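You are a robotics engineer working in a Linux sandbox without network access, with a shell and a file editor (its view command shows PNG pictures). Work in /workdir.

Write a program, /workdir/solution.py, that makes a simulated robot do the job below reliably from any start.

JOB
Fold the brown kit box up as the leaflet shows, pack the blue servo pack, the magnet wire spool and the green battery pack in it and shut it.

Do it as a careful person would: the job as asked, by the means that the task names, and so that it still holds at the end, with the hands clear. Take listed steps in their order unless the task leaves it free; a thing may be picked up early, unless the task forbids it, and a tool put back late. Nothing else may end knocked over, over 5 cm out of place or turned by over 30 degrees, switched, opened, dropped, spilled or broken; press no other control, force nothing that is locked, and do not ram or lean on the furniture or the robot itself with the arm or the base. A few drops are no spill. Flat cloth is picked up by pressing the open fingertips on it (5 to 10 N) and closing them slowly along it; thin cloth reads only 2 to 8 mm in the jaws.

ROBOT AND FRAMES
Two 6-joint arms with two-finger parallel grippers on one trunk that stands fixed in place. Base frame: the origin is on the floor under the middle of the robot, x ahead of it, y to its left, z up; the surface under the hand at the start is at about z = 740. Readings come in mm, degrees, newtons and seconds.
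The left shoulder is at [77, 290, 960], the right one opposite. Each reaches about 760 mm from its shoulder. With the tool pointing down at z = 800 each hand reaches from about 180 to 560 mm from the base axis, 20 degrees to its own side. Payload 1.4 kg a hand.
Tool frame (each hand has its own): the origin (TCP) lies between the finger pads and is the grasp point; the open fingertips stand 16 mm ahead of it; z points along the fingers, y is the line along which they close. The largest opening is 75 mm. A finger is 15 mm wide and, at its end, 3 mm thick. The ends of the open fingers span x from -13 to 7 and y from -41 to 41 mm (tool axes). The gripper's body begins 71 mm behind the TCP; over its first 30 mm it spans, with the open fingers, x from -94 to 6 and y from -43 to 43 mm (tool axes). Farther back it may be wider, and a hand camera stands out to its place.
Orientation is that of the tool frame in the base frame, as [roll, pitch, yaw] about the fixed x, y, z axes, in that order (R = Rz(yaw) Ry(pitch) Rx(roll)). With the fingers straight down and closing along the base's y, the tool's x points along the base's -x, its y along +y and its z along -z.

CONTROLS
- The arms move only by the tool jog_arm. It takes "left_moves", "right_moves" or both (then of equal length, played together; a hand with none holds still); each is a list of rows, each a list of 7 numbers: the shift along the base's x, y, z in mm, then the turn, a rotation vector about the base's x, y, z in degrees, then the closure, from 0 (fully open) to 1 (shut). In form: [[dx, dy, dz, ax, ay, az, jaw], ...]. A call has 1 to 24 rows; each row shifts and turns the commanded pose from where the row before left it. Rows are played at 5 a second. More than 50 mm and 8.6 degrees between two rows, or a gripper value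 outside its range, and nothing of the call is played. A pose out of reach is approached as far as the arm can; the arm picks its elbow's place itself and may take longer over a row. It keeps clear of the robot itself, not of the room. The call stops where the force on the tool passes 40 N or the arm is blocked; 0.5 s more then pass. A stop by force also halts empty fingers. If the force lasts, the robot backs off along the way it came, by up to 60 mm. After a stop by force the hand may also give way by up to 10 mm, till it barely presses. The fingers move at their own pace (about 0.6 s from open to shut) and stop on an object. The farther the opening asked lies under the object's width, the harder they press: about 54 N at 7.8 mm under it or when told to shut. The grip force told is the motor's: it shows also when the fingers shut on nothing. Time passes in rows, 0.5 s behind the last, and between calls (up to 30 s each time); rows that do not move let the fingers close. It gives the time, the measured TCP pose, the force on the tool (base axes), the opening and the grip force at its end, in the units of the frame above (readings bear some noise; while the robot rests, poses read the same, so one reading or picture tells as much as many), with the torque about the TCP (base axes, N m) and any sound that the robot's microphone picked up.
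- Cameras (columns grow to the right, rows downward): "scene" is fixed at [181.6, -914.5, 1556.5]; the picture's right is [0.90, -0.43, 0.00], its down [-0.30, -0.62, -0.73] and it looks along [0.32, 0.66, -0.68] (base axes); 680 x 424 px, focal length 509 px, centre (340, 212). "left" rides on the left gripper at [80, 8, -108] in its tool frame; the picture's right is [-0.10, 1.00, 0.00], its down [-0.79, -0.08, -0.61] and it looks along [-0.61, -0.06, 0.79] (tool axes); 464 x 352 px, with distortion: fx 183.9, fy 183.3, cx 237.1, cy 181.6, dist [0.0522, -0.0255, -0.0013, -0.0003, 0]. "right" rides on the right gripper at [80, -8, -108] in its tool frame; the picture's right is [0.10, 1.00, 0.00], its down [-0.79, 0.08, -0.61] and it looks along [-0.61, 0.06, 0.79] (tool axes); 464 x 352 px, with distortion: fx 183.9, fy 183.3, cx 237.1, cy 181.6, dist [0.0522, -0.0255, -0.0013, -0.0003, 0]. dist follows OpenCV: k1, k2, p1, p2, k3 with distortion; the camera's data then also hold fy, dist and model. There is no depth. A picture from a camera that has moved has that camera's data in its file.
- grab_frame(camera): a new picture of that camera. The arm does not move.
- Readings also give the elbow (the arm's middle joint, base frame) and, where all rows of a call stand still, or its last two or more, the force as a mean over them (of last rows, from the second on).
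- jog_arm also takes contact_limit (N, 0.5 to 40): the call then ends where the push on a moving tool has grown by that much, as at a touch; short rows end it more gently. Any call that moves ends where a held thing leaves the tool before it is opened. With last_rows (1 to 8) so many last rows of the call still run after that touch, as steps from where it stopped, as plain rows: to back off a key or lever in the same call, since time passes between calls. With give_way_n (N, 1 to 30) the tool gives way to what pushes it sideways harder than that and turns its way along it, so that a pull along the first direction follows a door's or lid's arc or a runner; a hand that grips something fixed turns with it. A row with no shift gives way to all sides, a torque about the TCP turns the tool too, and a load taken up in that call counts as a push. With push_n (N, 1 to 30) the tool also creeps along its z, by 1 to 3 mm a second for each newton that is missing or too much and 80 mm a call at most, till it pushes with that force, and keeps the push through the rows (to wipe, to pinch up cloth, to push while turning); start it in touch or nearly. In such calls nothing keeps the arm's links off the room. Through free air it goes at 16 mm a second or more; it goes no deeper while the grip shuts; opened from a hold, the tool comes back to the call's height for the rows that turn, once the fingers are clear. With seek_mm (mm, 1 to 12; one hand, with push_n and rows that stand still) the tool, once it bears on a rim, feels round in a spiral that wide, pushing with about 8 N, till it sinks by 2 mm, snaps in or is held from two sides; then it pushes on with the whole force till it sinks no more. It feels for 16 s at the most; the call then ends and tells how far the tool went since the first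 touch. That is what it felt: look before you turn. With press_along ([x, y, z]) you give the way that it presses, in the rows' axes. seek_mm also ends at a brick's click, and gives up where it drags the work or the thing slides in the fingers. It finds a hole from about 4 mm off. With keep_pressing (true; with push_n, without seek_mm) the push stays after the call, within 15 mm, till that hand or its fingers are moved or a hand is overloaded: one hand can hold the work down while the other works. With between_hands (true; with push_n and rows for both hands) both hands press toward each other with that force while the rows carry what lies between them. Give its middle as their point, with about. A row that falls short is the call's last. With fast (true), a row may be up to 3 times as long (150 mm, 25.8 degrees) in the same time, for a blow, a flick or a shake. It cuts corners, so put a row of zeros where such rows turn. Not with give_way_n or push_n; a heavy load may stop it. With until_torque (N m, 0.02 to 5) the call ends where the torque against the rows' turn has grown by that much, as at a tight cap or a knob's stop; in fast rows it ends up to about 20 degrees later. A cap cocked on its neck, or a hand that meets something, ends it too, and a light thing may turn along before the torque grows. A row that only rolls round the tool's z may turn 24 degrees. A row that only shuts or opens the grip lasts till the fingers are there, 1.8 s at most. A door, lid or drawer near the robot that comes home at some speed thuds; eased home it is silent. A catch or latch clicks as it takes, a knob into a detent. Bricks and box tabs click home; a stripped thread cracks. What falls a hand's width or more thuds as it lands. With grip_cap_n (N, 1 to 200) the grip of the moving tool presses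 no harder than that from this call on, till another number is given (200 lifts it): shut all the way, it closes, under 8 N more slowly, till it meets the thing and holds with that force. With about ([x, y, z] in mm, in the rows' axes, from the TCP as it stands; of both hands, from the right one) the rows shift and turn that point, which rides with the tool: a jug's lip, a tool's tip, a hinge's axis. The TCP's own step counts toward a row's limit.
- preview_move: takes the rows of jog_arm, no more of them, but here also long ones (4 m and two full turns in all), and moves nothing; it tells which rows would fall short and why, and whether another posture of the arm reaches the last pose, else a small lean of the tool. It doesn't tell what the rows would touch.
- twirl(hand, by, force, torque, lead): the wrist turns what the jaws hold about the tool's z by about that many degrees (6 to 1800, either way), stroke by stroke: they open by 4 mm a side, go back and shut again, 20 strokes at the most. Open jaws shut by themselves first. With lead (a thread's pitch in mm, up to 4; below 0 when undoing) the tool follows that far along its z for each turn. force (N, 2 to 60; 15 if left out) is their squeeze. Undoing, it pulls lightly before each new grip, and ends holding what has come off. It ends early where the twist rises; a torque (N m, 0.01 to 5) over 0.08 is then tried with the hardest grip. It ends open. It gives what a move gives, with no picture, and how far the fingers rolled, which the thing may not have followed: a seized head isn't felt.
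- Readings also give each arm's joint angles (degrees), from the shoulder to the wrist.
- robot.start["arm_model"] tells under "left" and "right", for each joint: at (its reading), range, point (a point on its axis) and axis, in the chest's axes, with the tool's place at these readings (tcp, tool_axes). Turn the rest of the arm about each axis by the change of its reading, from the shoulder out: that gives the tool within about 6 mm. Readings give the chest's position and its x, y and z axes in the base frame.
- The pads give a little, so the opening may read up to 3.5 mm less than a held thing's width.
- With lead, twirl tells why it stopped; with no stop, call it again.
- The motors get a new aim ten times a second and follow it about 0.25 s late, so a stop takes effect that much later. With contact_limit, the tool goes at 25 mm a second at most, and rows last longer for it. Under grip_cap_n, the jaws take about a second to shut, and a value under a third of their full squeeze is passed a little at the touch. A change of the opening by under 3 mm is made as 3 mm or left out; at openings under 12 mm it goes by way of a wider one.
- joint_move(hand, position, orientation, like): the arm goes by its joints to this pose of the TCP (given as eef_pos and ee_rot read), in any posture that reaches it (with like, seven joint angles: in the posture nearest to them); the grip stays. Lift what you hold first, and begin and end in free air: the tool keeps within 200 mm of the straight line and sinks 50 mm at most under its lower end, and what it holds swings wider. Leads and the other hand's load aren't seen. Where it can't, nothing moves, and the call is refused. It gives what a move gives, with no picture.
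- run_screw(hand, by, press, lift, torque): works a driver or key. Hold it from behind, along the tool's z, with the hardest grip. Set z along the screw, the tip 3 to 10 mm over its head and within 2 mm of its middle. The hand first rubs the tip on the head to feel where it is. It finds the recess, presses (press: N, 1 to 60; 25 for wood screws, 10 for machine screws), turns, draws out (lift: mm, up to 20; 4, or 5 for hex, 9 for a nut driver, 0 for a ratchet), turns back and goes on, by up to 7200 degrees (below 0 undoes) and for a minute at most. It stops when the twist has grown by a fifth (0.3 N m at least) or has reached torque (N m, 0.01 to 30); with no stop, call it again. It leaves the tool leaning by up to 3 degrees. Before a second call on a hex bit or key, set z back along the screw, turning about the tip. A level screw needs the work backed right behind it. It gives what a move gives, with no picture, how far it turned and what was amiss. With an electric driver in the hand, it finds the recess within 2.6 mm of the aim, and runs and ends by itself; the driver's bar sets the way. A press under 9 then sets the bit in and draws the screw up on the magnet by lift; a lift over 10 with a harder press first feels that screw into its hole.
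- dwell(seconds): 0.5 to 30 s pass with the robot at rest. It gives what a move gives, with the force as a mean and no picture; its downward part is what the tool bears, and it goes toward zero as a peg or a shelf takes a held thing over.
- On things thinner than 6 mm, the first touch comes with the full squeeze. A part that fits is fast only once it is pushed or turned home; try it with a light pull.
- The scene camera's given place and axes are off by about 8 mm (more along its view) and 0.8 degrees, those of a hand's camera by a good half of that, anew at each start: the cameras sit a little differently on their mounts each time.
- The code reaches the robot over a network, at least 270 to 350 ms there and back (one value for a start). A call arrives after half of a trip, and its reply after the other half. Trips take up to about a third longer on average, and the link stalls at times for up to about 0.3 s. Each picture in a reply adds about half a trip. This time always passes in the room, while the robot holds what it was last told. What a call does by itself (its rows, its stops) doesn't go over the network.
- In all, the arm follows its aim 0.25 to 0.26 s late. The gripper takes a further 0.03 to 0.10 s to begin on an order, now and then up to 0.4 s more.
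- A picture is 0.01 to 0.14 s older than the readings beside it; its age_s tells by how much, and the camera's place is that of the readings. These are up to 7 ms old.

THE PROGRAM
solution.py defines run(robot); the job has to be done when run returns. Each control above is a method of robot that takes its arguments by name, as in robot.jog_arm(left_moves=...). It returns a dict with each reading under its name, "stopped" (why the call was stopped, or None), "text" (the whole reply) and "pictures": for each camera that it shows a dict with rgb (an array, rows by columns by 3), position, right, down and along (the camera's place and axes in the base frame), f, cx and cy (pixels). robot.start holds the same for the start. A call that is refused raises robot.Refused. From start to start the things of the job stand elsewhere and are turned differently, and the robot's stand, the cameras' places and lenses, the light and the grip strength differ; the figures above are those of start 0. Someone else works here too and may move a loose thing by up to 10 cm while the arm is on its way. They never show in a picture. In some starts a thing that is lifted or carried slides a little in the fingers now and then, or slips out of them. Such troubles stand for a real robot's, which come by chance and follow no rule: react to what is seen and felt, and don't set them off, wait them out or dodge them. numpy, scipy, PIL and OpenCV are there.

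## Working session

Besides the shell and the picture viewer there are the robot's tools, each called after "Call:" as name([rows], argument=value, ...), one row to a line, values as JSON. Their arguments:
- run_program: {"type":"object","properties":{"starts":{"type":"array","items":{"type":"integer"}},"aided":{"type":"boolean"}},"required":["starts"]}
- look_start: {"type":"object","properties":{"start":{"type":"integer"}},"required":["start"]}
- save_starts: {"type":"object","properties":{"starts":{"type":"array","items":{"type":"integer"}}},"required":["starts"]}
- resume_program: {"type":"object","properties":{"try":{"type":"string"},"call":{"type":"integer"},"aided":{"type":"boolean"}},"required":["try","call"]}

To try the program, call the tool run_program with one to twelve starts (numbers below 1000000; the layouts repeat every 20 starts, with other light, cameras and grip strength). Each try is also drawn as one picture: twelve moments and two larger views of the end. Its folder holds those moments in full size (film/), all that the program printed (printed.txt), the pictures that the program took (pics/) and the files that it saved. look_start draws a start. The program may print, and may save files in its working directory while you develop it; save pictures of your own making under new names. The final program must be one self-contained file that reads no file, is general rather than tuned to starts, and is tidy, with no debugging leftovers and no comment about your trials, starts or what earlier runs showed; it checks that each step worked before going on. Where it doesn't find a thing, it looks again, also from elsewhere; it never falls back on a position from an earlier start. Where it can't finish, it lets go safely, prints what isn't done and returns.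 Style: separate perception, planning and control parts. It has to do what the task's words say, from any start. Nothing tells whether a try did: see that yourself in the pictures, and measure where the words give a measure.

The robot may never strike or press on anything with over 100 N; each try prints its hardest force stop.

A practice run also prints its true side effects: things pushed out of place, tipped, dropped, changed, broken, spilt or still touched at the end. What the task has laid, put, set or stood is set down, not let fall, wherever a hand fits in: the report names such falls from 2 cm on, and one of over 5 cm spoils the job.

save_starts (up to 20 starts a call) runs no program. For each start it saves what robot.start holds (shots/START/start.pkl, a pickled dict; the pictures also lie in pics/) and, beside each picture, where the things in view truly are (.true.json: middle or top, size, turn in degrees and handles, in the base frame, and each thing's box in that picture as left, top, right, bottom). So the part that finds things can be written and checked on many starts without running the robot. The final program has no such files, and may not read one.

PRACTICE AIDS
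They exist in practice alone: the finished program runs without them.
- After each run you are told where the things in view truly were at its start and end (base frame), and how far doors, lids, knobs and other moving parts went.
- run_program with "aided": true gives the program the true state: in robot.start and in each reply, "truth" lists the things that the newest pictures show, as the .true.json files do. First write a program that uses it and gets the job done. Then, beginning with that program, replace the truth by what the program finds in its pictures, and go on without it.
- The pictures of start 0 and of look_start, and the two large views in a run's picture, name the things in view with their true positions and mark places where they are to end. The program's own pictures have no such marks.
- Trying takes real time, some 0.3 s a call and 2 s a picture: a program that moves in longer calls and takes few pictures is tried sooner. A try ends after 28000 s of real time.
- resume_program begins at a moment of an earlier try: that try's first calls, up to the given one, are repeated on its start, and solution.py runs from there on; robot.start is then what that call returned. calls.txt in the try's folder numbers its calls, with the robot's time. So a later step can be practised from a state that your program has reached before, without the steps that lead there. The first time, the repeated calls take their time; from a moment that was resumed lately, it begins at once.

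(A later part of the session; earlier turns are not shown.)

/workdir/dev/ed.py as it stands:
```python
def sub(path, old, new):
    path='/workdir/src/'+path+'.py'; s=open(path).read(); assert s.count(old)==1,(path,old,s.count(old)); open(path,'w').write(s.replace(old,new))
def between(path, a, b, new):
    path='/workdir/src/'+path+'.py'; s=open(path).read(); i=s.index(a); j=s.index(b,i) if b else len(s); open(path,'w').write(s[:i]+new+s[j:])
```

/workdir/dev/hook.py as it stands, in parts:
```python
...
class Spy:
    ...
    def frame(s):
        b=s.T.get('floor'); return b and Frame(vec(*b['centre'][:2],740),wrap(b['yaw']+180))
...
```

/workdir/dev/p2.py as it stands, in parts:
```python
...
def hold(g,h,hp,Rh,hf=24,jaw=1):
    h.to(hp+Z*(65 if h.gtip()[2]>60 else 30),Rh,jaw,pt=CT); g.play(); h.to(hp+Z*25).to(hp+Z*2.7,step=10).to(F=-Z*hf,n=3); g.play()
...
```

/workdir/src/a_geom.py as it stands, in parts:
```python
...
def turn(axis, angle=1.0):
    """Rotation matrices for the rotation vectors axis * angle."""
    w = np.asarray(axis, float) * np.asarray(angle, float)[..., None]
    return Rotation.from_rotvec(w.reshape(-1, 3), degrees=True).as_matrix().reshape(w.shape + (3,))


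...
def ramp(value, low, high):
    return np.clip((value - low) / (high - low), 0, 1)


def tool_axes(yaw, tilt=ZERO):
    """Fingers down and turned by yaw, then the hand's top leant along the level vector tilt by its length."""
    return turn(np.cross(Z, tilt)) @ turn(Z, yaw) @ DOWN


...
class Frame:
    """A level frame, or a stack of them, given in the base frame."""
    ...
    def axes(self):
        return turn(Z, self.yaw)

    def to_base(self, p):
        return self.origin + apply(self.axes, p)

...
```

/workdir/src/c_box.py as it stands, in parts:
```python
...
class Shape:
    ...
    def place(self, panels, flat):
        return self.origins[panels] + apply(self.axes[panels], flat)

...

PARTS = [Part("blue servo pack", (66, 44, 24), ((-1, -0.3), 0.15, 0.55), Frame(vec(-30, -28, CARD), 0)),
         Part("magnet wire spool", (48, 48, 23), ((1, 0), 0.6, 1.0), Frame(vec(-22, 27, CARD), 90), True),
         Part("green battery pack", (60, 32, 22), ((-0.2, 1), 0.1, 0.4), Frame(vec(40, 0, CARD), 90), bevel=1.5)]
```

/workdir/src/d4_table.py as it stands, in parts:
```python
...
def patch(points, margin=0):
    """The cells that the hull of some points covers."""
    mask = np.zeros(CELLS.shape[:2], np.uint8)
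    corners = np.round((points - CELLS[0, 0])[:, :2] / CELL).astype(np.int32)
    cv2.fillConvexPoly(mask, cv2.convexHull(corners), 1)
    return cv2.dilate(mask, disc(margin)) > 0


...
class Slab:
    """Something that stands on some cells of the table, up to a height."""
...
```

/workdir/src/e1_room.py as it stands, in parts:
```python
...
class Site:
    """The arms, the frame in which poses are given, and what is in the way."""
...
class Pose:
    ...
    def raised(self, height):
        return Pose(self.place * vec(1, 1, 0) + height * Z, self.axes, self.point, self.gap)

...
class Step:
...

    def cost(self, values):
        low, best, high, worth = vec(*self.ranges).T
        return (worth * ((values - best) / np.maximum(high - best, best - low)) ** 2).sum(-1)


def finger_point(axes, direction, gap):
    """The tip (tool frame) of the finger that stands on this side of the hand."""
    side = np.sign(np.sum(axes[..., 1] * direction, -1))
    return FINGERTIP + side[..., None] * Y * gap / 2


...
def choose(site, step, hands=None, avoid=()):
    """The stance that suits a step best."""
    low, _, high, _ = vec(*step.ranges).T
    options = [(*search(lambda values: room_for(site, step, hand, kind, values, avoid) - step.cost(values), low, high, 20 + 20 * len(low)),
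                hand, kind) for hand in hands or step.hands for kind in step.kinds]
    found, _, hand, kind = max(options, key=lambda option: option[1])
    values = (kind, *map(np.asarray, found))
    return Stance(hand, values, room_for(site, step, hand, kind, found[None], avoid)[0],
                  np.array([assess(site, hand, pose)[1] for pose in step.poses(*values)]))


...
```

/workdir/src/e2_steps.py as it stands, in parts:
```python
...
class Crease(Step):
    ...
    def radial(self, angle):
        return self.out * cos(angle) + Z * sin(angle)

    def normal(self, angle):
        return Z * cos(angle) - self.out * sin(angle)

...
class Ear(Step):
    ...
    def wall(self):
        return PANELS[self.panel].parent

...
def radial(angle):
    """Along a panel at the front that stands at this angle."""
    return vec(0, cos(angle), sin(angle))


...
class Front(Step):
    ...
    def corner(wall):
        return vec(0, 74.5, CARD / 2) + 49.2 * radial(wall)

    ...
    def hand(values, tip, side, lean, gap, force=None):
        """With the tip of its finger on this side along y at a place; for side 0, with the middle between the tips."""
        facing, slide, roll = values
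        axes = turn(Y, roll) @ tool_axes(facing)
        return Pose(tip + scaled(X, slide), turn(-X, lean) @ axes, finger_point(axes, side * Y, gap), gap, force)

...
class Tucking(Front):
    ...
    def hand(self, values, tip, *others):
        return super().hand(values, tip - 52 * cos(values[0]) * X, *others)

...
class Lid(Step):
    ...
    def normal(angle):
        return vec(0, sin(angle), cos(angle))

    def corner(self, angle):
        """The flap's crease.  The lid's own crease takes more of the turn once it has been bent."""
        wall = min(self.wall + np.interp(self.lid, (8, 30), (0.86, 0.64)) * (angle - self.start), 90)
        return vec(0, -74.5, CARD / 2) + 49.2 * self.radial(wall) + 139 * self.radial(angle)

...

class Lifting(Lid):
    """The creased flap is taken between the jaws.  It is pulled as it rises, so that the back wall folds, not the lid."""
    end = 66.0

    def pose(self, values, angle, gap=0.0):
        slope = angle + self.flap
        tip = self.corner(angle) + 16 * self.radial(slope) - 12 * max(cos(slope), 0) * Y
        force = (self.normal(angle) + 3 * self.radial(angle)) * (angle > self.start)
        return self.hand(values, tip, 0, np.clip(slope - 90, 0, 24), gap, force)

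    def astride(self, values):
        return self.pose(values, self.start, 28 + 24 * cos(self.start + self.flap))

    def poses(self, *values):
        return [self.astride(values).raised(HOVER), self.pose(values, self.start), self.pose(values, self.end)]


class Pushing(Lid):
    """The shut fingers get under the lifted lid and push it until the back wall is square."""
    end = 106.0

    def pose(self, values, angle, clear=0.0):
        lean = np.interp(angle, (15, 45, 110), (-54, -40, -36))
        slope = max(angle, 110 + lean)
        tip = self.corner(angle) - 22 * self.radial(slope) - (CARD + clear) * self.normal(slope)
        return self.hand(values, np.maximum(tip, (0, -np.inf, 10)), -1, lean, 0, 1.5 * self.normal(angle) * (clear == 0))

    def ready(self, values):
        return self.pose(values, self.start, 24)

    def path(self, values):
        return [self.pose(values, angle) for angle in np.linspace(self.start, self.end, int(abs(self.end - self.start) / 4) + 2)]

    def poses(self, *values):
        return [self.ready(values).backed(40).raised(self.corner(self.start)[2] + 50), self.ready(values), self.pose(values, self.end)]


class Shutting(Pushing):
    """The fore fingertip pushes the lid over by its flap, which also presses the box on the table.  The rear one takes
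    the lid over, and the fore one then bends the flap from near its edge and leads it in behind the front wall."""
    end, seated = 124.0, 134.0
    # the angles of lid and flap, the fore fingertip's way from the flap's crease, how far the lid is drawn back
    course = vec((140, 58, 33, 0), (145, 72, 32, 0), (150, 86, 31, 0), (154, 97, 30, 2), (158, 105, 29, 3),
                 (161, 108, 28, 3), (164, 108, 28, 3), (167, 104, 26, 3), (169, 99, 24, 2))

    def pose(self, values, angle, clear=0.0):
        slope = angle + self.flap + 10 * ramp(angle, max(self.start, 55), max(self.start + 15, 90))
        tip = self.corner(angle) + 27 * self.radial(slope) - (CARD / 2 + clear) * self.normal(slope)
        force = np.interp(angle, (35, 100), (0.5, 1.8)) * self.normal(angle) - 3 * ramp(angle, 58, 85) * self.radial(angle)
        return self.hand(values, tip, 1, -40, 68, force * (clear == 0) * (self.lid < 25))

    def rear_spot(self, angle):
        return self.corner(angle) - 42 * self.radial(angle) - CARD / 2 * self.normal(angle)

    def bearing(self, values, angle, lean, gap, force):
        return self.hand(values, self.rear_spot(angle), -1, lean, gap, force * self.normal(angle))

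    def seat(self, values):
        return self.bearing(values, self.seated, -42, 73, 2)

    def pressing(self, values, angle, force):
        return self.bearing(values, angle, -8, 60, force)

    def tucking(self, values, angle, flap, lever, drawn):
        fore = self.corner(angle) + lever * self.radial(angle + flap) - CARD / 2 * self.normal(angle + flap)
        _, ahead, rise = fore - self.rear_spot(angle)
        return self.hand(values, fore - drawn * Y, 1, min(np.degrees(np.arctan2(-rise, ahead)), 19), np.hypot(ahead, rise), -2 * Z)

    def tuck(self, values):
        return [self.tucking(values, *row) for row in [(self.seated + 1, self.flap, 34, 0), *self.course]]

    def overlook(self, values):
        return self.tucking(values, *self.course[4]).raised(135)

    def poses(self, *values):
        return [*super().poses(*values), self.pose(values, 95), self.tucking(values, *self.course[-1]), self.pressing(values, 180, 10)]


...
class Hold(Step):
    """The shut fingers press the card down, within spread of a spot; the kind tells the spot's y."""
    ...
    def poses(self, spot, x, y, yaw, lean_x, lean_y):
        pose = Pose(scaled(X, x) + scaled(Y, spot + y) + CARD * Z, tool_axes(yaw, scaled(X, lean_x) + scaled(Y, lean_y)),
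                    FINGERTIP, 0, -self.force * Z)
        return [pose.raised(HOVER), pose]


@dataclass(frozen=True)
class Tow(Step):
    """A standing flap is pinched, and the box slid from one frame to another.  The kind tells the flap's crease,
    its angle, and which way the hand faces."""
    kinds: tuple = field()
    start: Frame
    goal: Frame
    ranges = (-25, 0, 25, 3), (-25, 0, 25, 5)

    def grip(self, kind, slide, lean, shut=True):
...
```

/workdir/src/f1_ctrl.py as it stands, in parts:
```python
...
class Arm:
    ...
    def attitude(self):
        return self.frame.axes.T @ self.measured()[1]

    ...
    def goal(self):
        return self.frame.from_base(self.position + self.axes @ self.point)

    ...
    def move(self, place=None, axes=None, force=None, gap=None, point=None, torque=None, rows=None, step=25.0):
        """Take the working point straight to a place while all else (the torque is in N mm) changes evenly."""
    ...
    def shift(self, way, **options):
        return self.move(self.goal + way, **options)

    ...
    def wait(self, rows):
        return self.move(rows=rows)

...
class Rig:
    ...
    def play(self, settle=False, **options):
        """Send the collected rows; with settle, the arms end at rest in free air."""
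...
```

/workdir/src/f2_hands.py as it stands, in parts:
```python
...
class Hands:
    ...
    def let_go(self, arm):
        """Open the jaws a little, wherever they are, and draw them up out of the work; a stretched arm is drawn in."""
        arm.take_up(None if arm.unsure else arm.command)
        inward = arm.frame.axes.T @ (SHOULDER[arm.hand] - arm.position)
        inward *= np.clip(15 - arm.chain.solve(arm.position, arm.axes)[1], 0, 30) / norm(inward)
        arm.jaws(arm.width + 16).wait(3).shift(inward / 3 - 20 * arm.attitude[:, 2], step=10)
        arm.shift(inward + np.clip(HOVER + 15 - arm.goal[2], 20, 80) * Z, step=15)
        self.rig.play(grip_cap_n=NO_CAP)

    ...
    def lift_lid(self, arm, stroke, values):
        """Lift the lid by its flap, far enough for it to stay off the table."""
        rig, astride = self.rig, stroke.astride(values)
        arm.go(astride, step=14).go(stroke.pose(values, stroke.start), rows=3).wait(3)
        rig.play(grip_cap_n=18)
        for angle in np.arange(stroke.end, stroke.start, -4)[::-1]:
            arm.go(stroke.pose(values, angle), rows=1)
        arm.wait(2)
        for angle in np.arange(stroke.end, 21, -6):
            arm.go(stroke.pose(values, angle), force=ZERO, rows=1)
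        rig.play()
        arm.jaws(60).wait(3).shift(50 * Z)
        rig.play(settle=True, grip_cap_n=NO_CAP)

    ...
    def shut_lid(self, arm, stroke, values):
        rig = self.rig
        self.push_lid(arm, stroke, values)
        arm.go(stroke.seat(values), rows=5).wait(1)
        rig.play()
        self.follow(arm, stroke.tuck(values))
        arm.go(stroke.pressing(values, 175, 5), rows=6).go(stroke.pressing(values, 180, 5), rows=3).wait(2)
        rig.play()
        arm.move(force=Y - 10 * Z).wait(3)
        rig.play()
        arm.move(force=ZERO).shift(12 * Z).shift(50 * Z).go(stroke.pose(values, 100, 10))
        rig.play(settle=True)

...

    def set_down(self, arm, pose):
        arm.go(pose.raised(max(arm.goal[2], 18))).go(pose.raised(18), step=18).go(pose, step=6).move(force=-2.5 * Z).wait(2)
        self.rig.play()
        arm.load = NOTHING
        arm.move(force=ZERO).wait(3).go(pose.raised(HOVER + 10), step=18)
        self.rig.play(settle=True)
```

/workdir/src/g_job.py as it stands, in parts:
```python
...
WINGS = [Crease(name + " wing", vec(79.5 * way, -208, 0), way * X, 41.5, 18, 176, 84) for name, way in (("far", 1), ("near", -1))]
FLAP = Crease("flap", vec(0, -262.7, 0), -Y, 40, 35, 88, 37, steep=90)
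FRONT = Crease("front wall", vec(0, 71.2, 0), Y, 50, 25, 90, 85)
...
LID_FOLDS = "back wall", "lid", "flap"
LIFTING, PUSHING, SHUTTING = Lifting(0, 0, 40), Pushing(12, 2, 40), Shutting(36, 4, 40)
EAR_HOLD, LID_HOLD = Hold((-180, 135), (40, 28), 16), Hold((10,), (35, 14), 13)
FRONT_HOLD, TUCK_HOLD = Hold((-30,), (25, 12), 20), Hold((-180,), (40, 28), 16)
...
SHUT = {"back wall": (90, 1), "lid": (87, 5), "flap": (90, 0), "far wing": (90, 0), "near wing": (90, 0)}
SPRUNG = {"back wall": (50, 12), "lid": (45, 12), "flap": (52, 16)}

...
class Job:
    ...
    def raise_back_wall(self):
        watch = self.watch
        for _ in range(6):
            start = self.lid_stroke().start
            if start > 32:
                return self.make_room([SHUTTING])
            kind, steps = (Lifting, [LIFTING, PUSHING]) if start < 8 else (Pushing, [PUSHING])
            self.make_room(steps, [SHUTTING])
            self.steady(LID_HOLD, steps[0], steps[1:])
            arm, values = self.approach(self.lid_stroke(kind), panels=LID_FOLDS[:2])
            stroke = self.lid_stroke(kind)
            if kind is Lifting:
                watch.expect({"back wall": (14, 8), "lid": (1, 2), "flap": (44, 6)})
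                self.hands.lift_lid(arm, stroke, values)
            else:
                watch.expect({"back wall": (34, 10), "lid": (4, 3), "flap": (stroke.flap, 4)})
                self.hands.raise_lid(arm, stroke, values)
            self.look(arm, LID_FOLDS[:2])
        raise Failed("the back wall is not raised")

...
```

```bash
cd /workdir; grep -n "def t_lid2" -r dev old | head; f=$(grep -l "def t_lid2" -r dev old | head -1); awk '/def t_lid2/,0' $f | head -70
```

```text
old/src8/hook.py:135:def t_lid2(rig,hold=0):
def t_lid2(rig,hold=0):
    H=Hands(rig); f=true_frame(rig,None); lid=Lid(); L,R=rig['left'],rig['right']
    st=lid.plan(f,lambda v:[lid.pushing(v,20,15),lid.pushing(v,110),lid.tucking(v,159,100,33,0,-3*Y),lid.pressing(v,180)]); print(desc(st)); v=st.values
    a=max(ang('bw')+ang('lid'),14); p=lid.pushing(v,a,12)
    rig.travel(R,Pose(p.place-80*p.axes[:,2],p.axes,p.point,p.gap)); LOOK(R,'bw','lid','flap','fwing','nwing'); R.go(p)
    for a0 in (90,132):
        for a in np.linspace(a,a0,int((a0-a)/5)+2)[1:]: R.go(lid.pushing(v,a),rows=1)
        rig.play(); DEV(a,R,WATCH())
    r=ang('flap')
    for a,fl,b,lift,fy,fz in ((134,r,29,0,0,-1),(140,r+12,30,5,0,-1.5),(146,(r+105)/2,31,5,-1,-1.5),(152,88,32,4,-2,-1.5),(156,98,33,2,-3,-1),(159,102,33,0,-3,-1),(162,104,28,-2,-2.5,-2),(166,102,20,-3,-2,-2)):
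        R.go(lid.tucking(v,a,fl,b,lift,vec(0,fy,fz)),rows=3).wait(1); rig.play(); DEV(a,'%.0f'%fl,R,WATCH())
        if a in(134,146,159): rig.robot.grab_frame(camera='right')
    R.go(lid.pressing(v,170),rows=4); rig.play(); DEV('170',R,WATCH())
    R.go(lid.pressing(v,180,-3*Z),rows=4).wait(2); rig.play(); DEV('180',R,WATCH())
    R.move(force=-8*Z+1*Y).wait(3); rig.play(); DEV('pressed',R,WATCH()); rig.robot.grab_frame(camera='right')
    for _ in range(hold): rig.robot.dwell(seconds=30)
    R.move(force=ZERO).shift(12*Z); rig.play(); DEV('off',R,WATCH()); R.shift(30*Z); rig.play(); DEV('off',R,WATCH()); rig.robot.grab_frame(camera='right')
    R.shift(70*Z); rig.rest(R); true_frame(rig); DEV('end',WATCH()); rig.robot.dwell(seconds=20); true_frame(rig); DEV('end',WATCH())
OPEN_FLAP=False
```

```bash
cd /workdir; awk '/^class Lid/,/^class [A-KM-Z]/' old/src8/*.py | head -70
```

```text
class Lid:
    """The back wall and the lid.  angle is the sum of their folds; the back wall stops at a right angle."""

    @staticmethod
    def radial(angle):
        return vec(0, -cos(angle), sin(angle))

    @staticmethod
    def normal(angle):
        return vec(0, sin(angle), cos(angle))

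    def corner(self, angle):
        wall = min(max(angle - 8, 0.8 * angle), 90)
        return vec(0, -74.5, CARD / 2) + 49.2 * self.radial(wall) + 139 * self.radial(angle)

    def lifting(self, values, angle, gap=0.0):
        """The standing flap between the jaws."""
        facing, slide = values
        lean = min(angle, 24)
        force = (1.0 * self.normal(angle) + 3.0 * self.radial(angle)) * (angle > 0)
        return Pose(self.corner(angle) + 16 * self.normal(lean) + scaled(X, slide), turn(-X, lean) @ tool_axes(facing), FINGERTIP, gap, force)

    def pushing(self, values, angle, clear=0.0):
        """The lid's front corner between the open jaws, with the hind finger on its outside."""
        facing, slide = values
        lean, overlap, gap = (np.interp(angle, (52, 110, 156), steps) for steps in ((-38, -30, -16), (25, 25, 48), (75, 75, 68)))
        axes = turn(-X, lean) @ tool_axes(facing)
        place = self.corner(angle) - overlap * self.radial(max(angle, 52)) - (CARD / 2 + clear) * self.normal(max(angle, 52))
        return Pose(place + scaled(X, slide), axes, finger_point(axes, -Y, gap), gap, 1.5 * self.normal(angle) * (clear == 0))

    def tucking(self, values, angle, flap, down, lift, force):
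        """The fore finger on the flap, this far down from its crease, and the hind finger by lift above the lid."""
        facing, slide = values
        corner = self.corner(angle)
        fore = corner + down * self.radial(angle + flap) - CARD / 2 * self.normal(angle + flap)
        span = fore - (corner - 44 * self.radial(angle) - (CARD / 2 + lift) * self.normal(angle))
        axes = turn(-X, np.degrees(np.arctan2(-span[2], span[1]))) @ tool_axes(facing)
        return Pose(fore + scaled(X, slide), axes, finger_point(axes, Y, norm(span)), norm(span), force)

    def pressing(self, values, angle, force=ZERO):
        facing, slide = values
        axes = turn(X, 8) @ tool_axes(facing)
        place = self.corner(angle) - 40 * self.radial(angle) - CARD / 2 * self.normal(angle)
        return Pose(place + scaled(X, slide), axes, finger_point(axes, -Y, 60), 60, 2 * self.normal(angle) + force)

    def plan(self, frame, poses):
        return choose(frame, lambda *values: poses(values), [(-35, 0, 35, 4)], (0, 180), ["right"])


@dataclass(frozen=True)
class Part:
```

```bash
cd /workdir; sed -n 1,39p runs/076_start12/out.txt | cut -c1-200; python dev/rp.py 76 12 454 461 bw,lid | cut -c1-160; cat /tmp/q.py; python /tmp/q.py 76 12 | tail -20
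```

```text
snap /workdir/runs/071_start12/snap_4.pkl 0.4161245154965741 ['stopped', 'text', 'time_s', 'left_eef_pos', 'left_ee_rot', 'left_contact_force', 'left_ft_torque', 'left_gripper_width', 'left_finger_for
404/926 station (317,229,11) -> (318,47,21) -24>16 2s
406/931  see l m0.95/77 (316,229,11) z-1 T(323,232,12) flap 40(6)
406/931 TOW  l ['far side', (90.0), 180] -0 0 room 24
410/945  see l m0.98/111 (317,47,21) z+2 T(326,52,22) flap 40(6)
412/951  see l m0.96/92 (319,48,21) z+0 T(326,52,22) flap 39(6)
412/951 PRESS_DOWN  l 10 21 -3 32 -11 14 room 12
416/958  see r m1.00/101 (315,45,21) z+1 T(327,51,22) flap 31/31(3)
416/958 LIFT_LID  r 0 -1 -3 room 24
421/976  see r m1.00/116 (318,45,21) z+0 T(327,51,22) bw 0/0(2) flap 39/41(3)
423/979  see r m0.99/101 (317,45,21) z-0 T(327,51,22) 
423/979 LIFT_LID  r 0 -1 -2 room 24
428/994  see r m1.00/114 (319,43,21) z+0 T(328,51,22) bw 17/18(2) flap 39/41(2)
430/998  see r m0.97/87 (316,43,21) z-0 T(328,51,23) 
430/998 RAISE_LID  r 0 -3 -7 room 20
434/1011  see r m0.99/85 (316,45,21) z-1 T(329,51,23) bw 34/37(2)
436/1018 == snapshot 5
439/1025  parts l gree - T(555,-120,129) blue (544,163,-91) T(551,172,88) magn - T(606,-34,-57)
439/1025 PICK_UP blue servo pack l [180, 0] -1 -1 0 1 3 -1 room 12 44
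444/1035  see l m0.97/146 (319,47,22) z+2 T(329,51,23) 
444/1035 SET_DOWN  l [180, 0] -1 -1 0 1 3 -1 room 12
447/1042  parts l blue (-29,-25,-181)in T(-30,-23,-2)
447/1042 == snapshot 6
449/1047  parts l gree (547,-136,-54) T(555,-120,129) magn (601,-46,-39) T(606,-34,-57)
452/1056  parts r gree (546,-125,-50) T(555,-120,129) magn (603,-36,-56) T(606,-34,-57)
452/1056 PICK_UP magnet wire spool r [0, 0] 32 0 91 -1 -0 10 room 8 48
457/1066  see r m0.85/76 (317,51,22) z+4 T(329,51,23) 
457/1066 SET_DOWN  r [0, 0] 32 0 91 -1 -0 10 room 8
460/1073  parts r magn - T(-27,38,-9)
460/1073 == snapshot 7
463/1082  parts r gree (548,-131,-54) T(555,-120,129)
463/1082 PICK_UP green battery pack r [0, 0] 14 -1 1 -0 1 1 room 11 32
469/1097  see r m0.76/70 (323,45,22) z+2 T(333,46,23) 
469/1097 SET_DOWN  r [0, 0] 14 -1 1 -0 1 1 room 11
472/1104  parts r gree (39,-0,91)in T(39,-7,-89)
472/1104 == snapshot 8
476/1111  see r m0.95/75 (323,47,21) z+4 T(333,46,23) 
477/1114 NOTE [('right hand out of reach, approached as far as the arm can', 'row 8 (row 8: joint 4 at its end (1 is at the shoulder); short by 
480/1118  see r m0.98/115 (320,40,22) z-0 T(333,45,23) 
454 r n7 [229 -212 7][207 -171 6] z[28 14] w47/0 G49 F[2 -1 6] (329,51,23) lid=0 bw=37  
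455 r n2 [226 -212 17][203 -171 17] z[27 14] w47/0 G50 F[-2 -0 -2] (329,51,23) lid=0 bw=37  
456 r n15 [-13 25 65][-60 19 66] z[-6 31] w47/0 G50 F[5 2 -2] (329,51,23) bw=37 lid=0  
458 r n10 [-17 46 9][-63 39 10] z[-6 32] w47/0 G50 F[-1 -1 4] (332,45,23) bw=36 lid=0  
459 r n11 [-4 49 94][-60 40 94] z[-5 33] w57/57 G0 F[-0 -0 -2] (333,46,23) bw=36 lid=-0  
461 r n24 [6 -278 184][31 -227 184] z[5 -2] w57/56 G0 F[-7 -1 -2] (333,46,23) lid=-0 bw=36  
import sys; sys.path.insert(0,'/workdir/dev')
from data import *
d=glob.glob('/workdir/runs/%03d_start%s'%(int(sys.argv[1]),sys.argv[2]))[0]; log=pickle.load(open(d+'/log.pkl','rb')); base=int(open(d+'/base.txt').read()) if os.path.exists(d+'/base.txt') else 0
T={}; last=None
for i,(k,kw,r) in enumerate(log):
    T.update({tname(t['name']):t for t in r.get('truth',[])}); f=T['floor']; f=Frame(vec(*f['centre'][:2],740),wrap(f['yaw']+180))
    s=' '.join('%s %s %.0f'%(p.name[:4],f.from_base(vec(*T[p.name]['centre'])).round(),wrap(T[p.name].get('yaw',0)-f.yaw)) for p in PARTS if p.name in T and norm(f.from_base(vec(*T[p.name]['centre'])))<110)
    if s!=last: print(i+base,k,s); last=s
446 jog_arm blue [-30. -23.  15.] -2
456 jog_arm blue [-30. -23.  15.] -2 magn [-24.  17.  70.] -10
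457 grab_frame blue [-30. -23.  15.] -2 magn [-23.  16.  70.] -10
458 jog_arm blue [-29.  -2.  25.] 10 magn [-27.  39.  15.] -9
459 jog_arm blue [-30.  -2.  25.] 11 magn [-27.  38.  14.] -9
468 jog_arm blue [-30.  -2.  25.] 11 magn [-27.  38.  14.] -9 gree [33.  8. 76.] -89
470 jog_arm blue [-30.  -2.  25.] 11 magn [-27.  38.  14.] -9 gree [39. -7. 14.] -89
471 jog_arm blue [-34.  -2.  25.] 11 magn [-27.  38.  14.] -9 gree [39. -7. 14.] -89
479 jog_arm blue [-34.  -1.  25.] 10 magn [-27.  39.  14.] -9 gree [40. -6. 14.] -89
489 jog_arm blue [-34.  -2.  25.] 11 magn [-29.  37.  14.] -8 gree [39. -7. 14.] -88
490 jog_arm blue [-34.  -2.  25.] 11 magn [-27.  37.  14.] -8 gree [39. -7. 14.] -89
492 jog_arm blue [-34.  -2.  25.] 11 magn [-27.  37.  14.] -8 gree [40. -7. 14.] -89
493 jog_arm blue [-34.  -1.  25.] 11 magn [-27.  38.  14.] -8 gree [40. -6. 14.] -88
494 jog_arm blue [-34.  -1.  25.] 11 magn [-29.  39.  14.] -8 gree [39. -5. 14.] -89
495 jog_arm blue [-34.  -0.  25.] 11 magn [-28.  40.  14.] -8 gree [40. -4. 14.] -89
496 jog_arm blue [-34.  -0.  25.] 12 magn [-28.  41.  14.] -8 gree [40. -4. 14.] -88
497 jog_arm blue [-34.  -1.  25.] 12 magn [-29.  41.  14.] -8 gree [40. -4. 14.] -88
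498 jog_arm blue [-34.  -0.  25.] 12 magn [-28.  41.  14.] -8 gree [40. -4. 14.] -88
500 jog_arm blue [-34.   0.  25.] 11 magn [-28.  42.  14.] -9 gree [39. -4. 14.] -89
502 jog_arm blue [-35.   1.  25.] 11 magn [-28.  42.  14.] -9 gree [39. -4. 14.] -89
```

```bash
cd /workdir; cat src/d4_table.py
```

```text
# =====================================================================================================
# Perception: the parts, and what else stands on the table
# =====================================================================================================

CELL = 4.0
CELLS = np.stack(np.meshgrid(np.arange(80, 860, CELL), np.arange(-600, 600, CELL), [TABLE_Z]), -1)[:, :, 0]
CLUTTER_HEIGHT = 65.0
PART_FOUND = 0.55


def find_part(picture, eye, part):
    """The frame of the part's likeliest place in a picture, and how well it fits there (1 at best)."""
    way, low, high = part.hue
    colour = (ramp(picture.hue @ way, low, high) * ramp(np.abs(picture.hue @ vec(way[1], -way[0])), 0.45, 0.3)).astype(np.float32)
    height, (places, normals) = part.size[2], part.outline()

    def merit(values):
        def at(image, points):
            return sample(image, picture.project(eye, points))

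        spin, centre = turn(Z, values[:, 2])[:, None], (values * vec(1, 1, 0) + TABLE_Z * Z)[:, None]
        foot, out = centre + apply(spin, places), apply(spin, normals)
        faces = ((eye.place - foot) * out).sum(-1) > 0
        rim = foot - part.bevel * out + scaled(Z, np.where(faces, 1, height - part.bevel))
        seen = at(picture.clear, rim)
        if part.round:
            top = foot + height * Z
            band = (at(colour, foot - 2 * out + 7 * Z) - at(colour, foot + 3 * out)) * faces
            hub = np.tanh((at(picture.light, top - 12 * out) - at(picture.light, centre + height * Z)) / 0.7)
            fit = 0.7 * band + 0.45 * hub + 0.2 * (at(picture.table, top - 3 * out) - at(colour, top - 3 * out))
        else:
            fit = sum(at(colour, rim - margin * out) - at(colour, rim + margin * out) for margin in (2, 5)) / 2
        return (fit * seen).sum(-1) / np.maximum(seen.sum(-1), 0.7 * len(places))

    coloured = sample(colour, picture.project(eye, CELLS + height / 2 * Z)) > 0.5
    _, _, stats, centres = cv2.connectedComponentsWithStats(coloured.astype(np.uint8))
    blobs = [CELLS[0, 0] + CELL * vec(*centre, 0) for centre, area in zip(centres, stats[:, 4] * CELL ** 2) if 100 < area < 9000]
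    finds = [search(merit, (x - 28, y - 28, -100), (x + 28, y + 28, 100), 320, 6) for x, y, _ in blobs]
    (x, y, yaw), fit = max(finds, key=lambda find: find[1], default=(ZERO, 0.0))
    return Frame(vec(x, y, TABLE_Z), yaw), fit


def patch(points, margin=0):
    """The cells that the hull of some points covers."""
    mask = np.zeros(CELLS.shape[:2], np.uint8)
    corners = np.round((points - CELLS[0, 0])[:, :2] / CELL).astype(np.int32)
    cv2.fillConvexPoly(mask, cv2.convexHull(corners), 1)
    return cv2.dilate(mask, disc(margin)) > 0


def disc(radius):
    return cv2.getStructuringElement(cv2.MORPH_ELLIPSE, (2 * round(radius / CELL) + 1,) * 2)


class Slab:
    """Something that stands on some cells of the table, up to a height."""

    def __init__(self, cells, top):
        outside, inside = (cv2.distanceTransform(mask.astype(np.uint8), cv2.DIST_L2, 5) for mask in (~cells, cells))
        self.distance, self.top = np.minimum(CELL * (outside - inside + cells - 0.5), 999).astype(np.float32), TABLE_Z + top

    def room(self, points):
        beside = sample(self.distance - 99, (points - CELLS[0, 0])[..., :2] / CELL) + 99
        above = points[..., 2] - self.top
        return np.hypot(np.maximum(beside, 0), np.maximum(above, 0)) + np.minimum(np.maximum(beside, above), 0)


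def box_slabs(frame, angles, panels=ALL_PANELS):
    """The standing panels, in layers."""
    points = Shape(angles).rim_points()
    slabs = []
    for low, high in zip((12, 60, 90, 120, 150), (60, 90, 120, 150, 300)):
        layers = [points[(RIMS.panel == number) & (points[:, 2] > low)] for number in panels]
        layers = [layer for layer in layers if len(layer)]
        if layers:
            top = min(np.vstack(layers)[:, 2].max(), high)
            slabs.append(Slab(np.any([patch(frame.to_base(layer), 4) for layer in layers], 0), top))
    return slabs


def find_clutter(views, frame, parts):
    """All cells but those of the free stretch of table round the blank.  views are pictures with their eyes."""
    blank = Shape(np.zeros(len(PANELS))).rim_points()
    blank = np.any([patch(frame.to_base(blank[RIMS.panel == number]), 8) for number in ALL_PANELS], 0)
    free = [blank] + [patch(place.origin[None], 56) for place in parts]
    for picture, eye in views:
        steep = norm(CELLS - eye.place) < 2.6 * (eye.place[2] - TABLE_Z)
        free.append(steep & (sample(picture.table * picture.clear, picture.project(eye, CELLS)) > 0.6))
    free = cv2.morphologyEx(np.any(free, 0).astype(np.uint8), cv2.MORPH_CLOSE, disc(4))
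    labels = cv2.connectedComponents(cv2.morphologyEx(free, cv2.MORPH_OPEN, disc(20)))[1]
    return Slab(labels != np.bincount(labels[blank]).argmax(), CLUTTER_HEIGHT)
```

```bash
cd /workdir; cp -r src old/src_c18a; cat dev/ed.py; cat > /tmp/e1.py <<'EOF'
exec(open('/workdir/dev/ed.py').read())
between('e2_steps','class Lifting(Lid):','class Pushing(Lid):','''class Lifting(Lid):
    """The creased flap is taken between the jaws and bent past square, so that it can be tucked in later with little
    force.  It is pulled as it rises, so that the back wall folds, not the lid."""
    end, lean = 66.0, 24.0

    def pose(self, values, angle, lean):
        force = self.normal(angle) + 3 * self.radial(angle) if angle > self.start else -2 * Z
        return self.hand(values, self.corner(angle) + 16 * self.normal(lean), 0, lean, 0, force)

    def astride(self, values):
        overhang = 40 * cos(self.start + self.flap)
        return self.hand(values, self.corner(self.start) + 14 * Z - (overhang / 2 + 4) * Y, 0, 0, abs(overhang) + 28)

    def poses(self, *values):
        return [self.astride(values).raised(HOVER), self.pose(values, self.start, self.lean), self.pose(values, self.end, self.lean)]


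''')
sub('e2_steps','    end = 106.0\n','    end = 101.0\n')
between('e2_steps','class Shutting(Pushing):','@dataclass(frozen=True)\nclass Hold','''class Shutting(Pushing):
    """The fore fingertip pushes the lid over by its flap, which also presses the box on the table.  The rear one takes
    the lid over, and the fore one then bends the flap from near its edge and leads it in behind the front wall."""
    end, seated = 124.0, 130.0
    # the angles of lid and flap, the fore fingertip's way from the flap's crease, how far the lid is drawn back
    course = vec((135, 70, 36, 0), (139, 80, 35, 0), (143, 89, 34, 1), (147, 97, 33, 2), (151, 103, 32, 3),
                 (155, 107, 30, 4), (159, 108, 28, 5), (163, 107, 26, 5), (167, 103, 24, 4), (169, 99, 23, 3))

    def pose(self, values, angle, clear=0.0):
        slope = angle + self.flap + 10 * ramp(angle, max(self.start, 55), max(self.start + 15, 90))
        tip = self.corner(angle) + 27 * self.radial(slope) - (CARD / 2 + clear) * self.normal(slope)
        force = np.interp(angle, (35, 100), (0.5, 1.8)) * self.normal(angle) - 3 * ramp(angle, 58, 85) * self.radial(angle)
        return self.hand(values, tip, 1, np.interp(angle, (100, self.end), (-40, -22)), 56, force * (clear == 0) * (self.lid < 25))

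    def rear_spot(self, angle):
        return self.corner(angle) - 42 * self.radial(angle) - CARD / 2 * self.normal(angle)

    def bearing(self, values, angle, lean, gap, force):
        return self.hand(values, self.rear_spot(angle), -1, lean, gap, force * self.normal(angle))

    def seat(self, values):
        return self.bearing(values, self.seated, -31, 70, 1)

    def pressing(self, values, angle, force):
        return self.bearing(values, angle, -8, 60, force)

    def tucking(self, values, angle, flap, lever, drawn):
        """The hand leans back a little more than the card asks for, so that the rear fingertip keeps its hold."""
        fore = self.corner(angle) + lever * self.radial(angle + flap) - CARD / 2 * self.normal(angle + flap)
        _, ahead, rise = fore - self.rear_spot(angle)
        lean = min(np.degrees(np.arctan2(-rise, ahead)) - 2, 19)
        return self.hand(values, fore - drawn * Y, 1, lean, np.hypot(ahead, rise), -1.5 * Z)

    def tuck(self, values):
        return [self.tucking(values, *row) for row in [(self.seated + 1, self.flap, 36, 0), *self.course]]

    def overlook(self, values):
        return self.hand(values, vec(0, 56, 125), 1, 5, 50)

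    def poses(self, *values):
        return [*super().poses(*values), self.pose(values, 95), *self.tuck(values)[6::4], self.overlook(values), self.pressing(values, 180, 10)]


''')
sub('e2_steps','''        return [pose.raised(HOVER), pose]


@dataclass(frozen=True)
class Tow''','''        return [pose.raised(HOVER), pose]


class LidHold(Hold):
    """It keeps clear of where the flap gets to when the back wall is pushed square."""

    def obstacles(self, frame):
        return [Slab(patch(frame.to_base(vec(*[(x, y, 0) for x in (-78, 78) for y in (-75, 0)]))), 212, 170)]


@dataclass(frozen=True)
class Tow''')
sub('e1_room','''    def cost(self, values):''','''    def obstacles(self, frame):
        """What only gets in the way while the step lasts."""
        return []

    def cost(self, values):''')
sub('e1_room','''    """The stance that suits a step best."""
''','''    """The stance that suits a step best."""
    site = Site(site.chains, site.frame, site.slabs + step.obstacles(site.frame))
''')
sub('d4_table','''    """Something that stands on some cells of the table, up to a height."""

    def __init__(self, cells, top):''','''    """Something that stands on some cells of the table, or hangs over them, up to a height."""

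    def __init__(self, cells, top, bottom=-999.0):''')
sub('d4_table','''        self.distance, self.top = np.minimum(CELL * (outside - inside + cells - 0.5), 999).astype(np.float32), TABLE_Z + top
''','''        self.distance = np.minimum(CELL * (outside - inside + cells - 0.5), 999).astype(np.float32)
        self.top, self.bottom = TABLE_Z + top, TABLE_Z + bottom
''')
sub('d4_table','above = points[..., 2] - self.top','above = np.maximum(points[..., 2] - self.top, self.bottom - points[..., 2])')
sub('g_job','Hold((10,), (35, 14), 13)','LidHold((20,), (35, 16), 13)')
sub('g_job','40, 35, 88, 37, steep=90)','40, 35, 94, 37, steep=90)')
sub('g_job','Pushing(12, 2, 40), Shutting(36, 4, 40)','Pushing(12, 2, 58), Shutting(36, 4, 58)')
sub('g_job','"flap": (44, 6)})','"flap": (56, 8)})')
sub('g_job','"flap": (52, 16)}','"flap": (55, 18)}')
sub('f2_hands','''        arm.go(astride, step=14).go(stroke.pose(values, stroke.start), rows=3).wait(3)
        rig.play(grip_cap_n=18)
        for angle in np.arange(stroke.end, stroke.start, -4)[::-1]:
            arm.go(stroke.pose(values, angle), rows=1)
        arm.wait(2)
        for angle in np.arange(stroke.end, 21, -6):
            arm.go(stroke.pose(values, angle), force=ZERO, rows=1)
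''','''        arm.go(astride, step=14).go(stroke.pose(values, stroke.start, 0), force=ZERO, rows=5).wait(3)
        rig.play(grip_cap_n=22)
        arm.go(stroke.pose(values, stroke.start, stroke.lean), rows=6).wait(3)
        rig.play()
        for angle in np.arange(stroke.end, stroke.start, -4)[::-1]:
            arm.go(stroke.pose(values, angle, stroke.lean), rows=1)
        arm.wait(2)
        for angle in np.arange(stroke.end, 21, -6):
            arm.go(stroke.pose(values, angle, np.clip(angle - 30, 0, stroke.lean)), force=ZERO, rows=1)
''')
sub('f2_hands','''        arm.go(stroke.seat(values), rows=5).wait(1)''','''        arm.move(force=ZERO, rows=3).go(stroke.seat(values), rows=5).wait(1)''')
sub('f2_hands','''        arm.shift(inward + np.clip(HOVER + 15 - arm.goal[2], 20, 80) * Z, step=15)''','''        upright = turn(np.cross(Z, arm.attitude[:, 2]), 35) @ arm.attitude
        arm.shift(inward + np.clip(HOVER + 15 - arm.goal[2], 20, 80) * Z, axes=upright, step=15)''')
sub('f2_hands','''and draw them up out of the work; a stretched arm is drawn in."""''','''and draw them up out of the work; a stretched arm is drawn in
        and a leaning hand set more upright."""''')
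sub('c_box','Frame(vec(-30, -28, CARD), 0)','Frame(vec(-31, -30, CARD), 0)')
sub('c_box','Frame(vec(-22, 27, CARD), 90), True)','Frame(vec(41, -2, CARD), 0), True)')
sub('c_box','Frame(vec(40, 0, CARD), 90), bevel','Frame(vec(-32, 26, CARD), 0), bevel')
between('f2_hands','    def set_down(self, arm, pose):','@@END@@','') if False else None
EOF
python /tmp/e1.py; python - <<'EOF'
exec(open('/workdir/dev/hook.py').read())
A=tool_axes(30,vec(10,25,0)); U=turn(np.cross(Z,A[:,2]),35)@A; print(A[:,2].round(2).tolist(),U[:,2].round(2).tolist())
s=Shutting(36,4,60); v=(0,np.array(0.),np.array(0.))
for p in [s.pose(v,100),s.pose(v,124),s.seat(v)]+s.tuck(v)+[s.pressing(v,175,5)]:
    print(p.place.round(0), 'lean %.0f gap %.0f'%(np.degrees(np.arcsin(-p.axes[1,2])),p.gap), 'rear',(p.place+p.axes@(finger_point(p.axes,-Y,p.gap)-p.point)).round(0),'fore',(p.place+p.axes@(finger_point(p.axes,Y,p.gap)-p.point)).round(0))
EOF
```

```text
def sub(path, old, new):
    path='/workdir/src/'+path+'.py'; s=open(path).read(); assert s.count(old)==1,(path,old,s.count(old)); open(path,'w').write(s.replace(old,new))
def between(path, a, b, new):
    path='/workdir/src/'+path+'.py'; s=open(path).read(); i=s.index(a); j=s.index(b,i) if b else len(s); open(path,'w').write(s[:i]+new+s[j:])
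[-0.17, -0.42, -0.89] [-0.07, -0.18, -0.98]
[  0. -26. 193.] lean -40 gap 56 rear [  0. -69. 157.] fore [  0. -26. 193.]
[  0.  30. 161.] lean -22 gap 56 rear [  0. -22. 140.] fore [  0.  30. 161.]
[  0. -13. 126.] lean -31 gap 70 rear [  0. -13. 126.] fore [  0.  47. 162.]
[  0.  52. 150.] lean -23 gap 69 rear [  0. -11. 122.] fore [  0.  52. 150.]
[  0.  57. 135.] lean -15 gap 66 rear [  0.  -6. 118.] fore [  0.  57. 135.]
[  0.  58. 121.] lean -7 gap 61 rear [  0.  -2. 113.] fore [  0.  58. 121.]
[  0.  58. 108.] lean -0 gap 56 rear [  0.   1. 108.] fore [  0.  58. 108.]
[ 0. 56. 97.] lean 6 gap 52 rear [  0.   4. 103.] fore [ 0. 56. 97.]
[ 0. 54. 88.] lean 11 gap 49 rear [ 0.  6. 97.] fore [ 0. 54. 88.]
[ 0. 53. 80.] lean 14 gap 46 rear [ 0.  8. 91.] fore [ 0. 53. 80.]
[ 0. 53. 72.] lean 16 gap 45 rear [ 0. 10. 85.] fore [ 0. 53. 72.]
[ 0. 55. 65.] lean 18 gap 45 rear [ 0. 12. 79.] fore [ 0. 55. 65.]
[ 0. 58. 58.] lean 18 gap 45 rear [ 0. 15. 72.] fore [ 0. 58. 58.]
[ 0. 61. 54.] lean 18 gap 47 rear [ 0. 17. 69.] fore [ 0. 61. 54.]
[ 0. 22. 60.] lean -8 gap 60 rear [ 0. 22. 60.] fore [ 0. 81. 69.]
```

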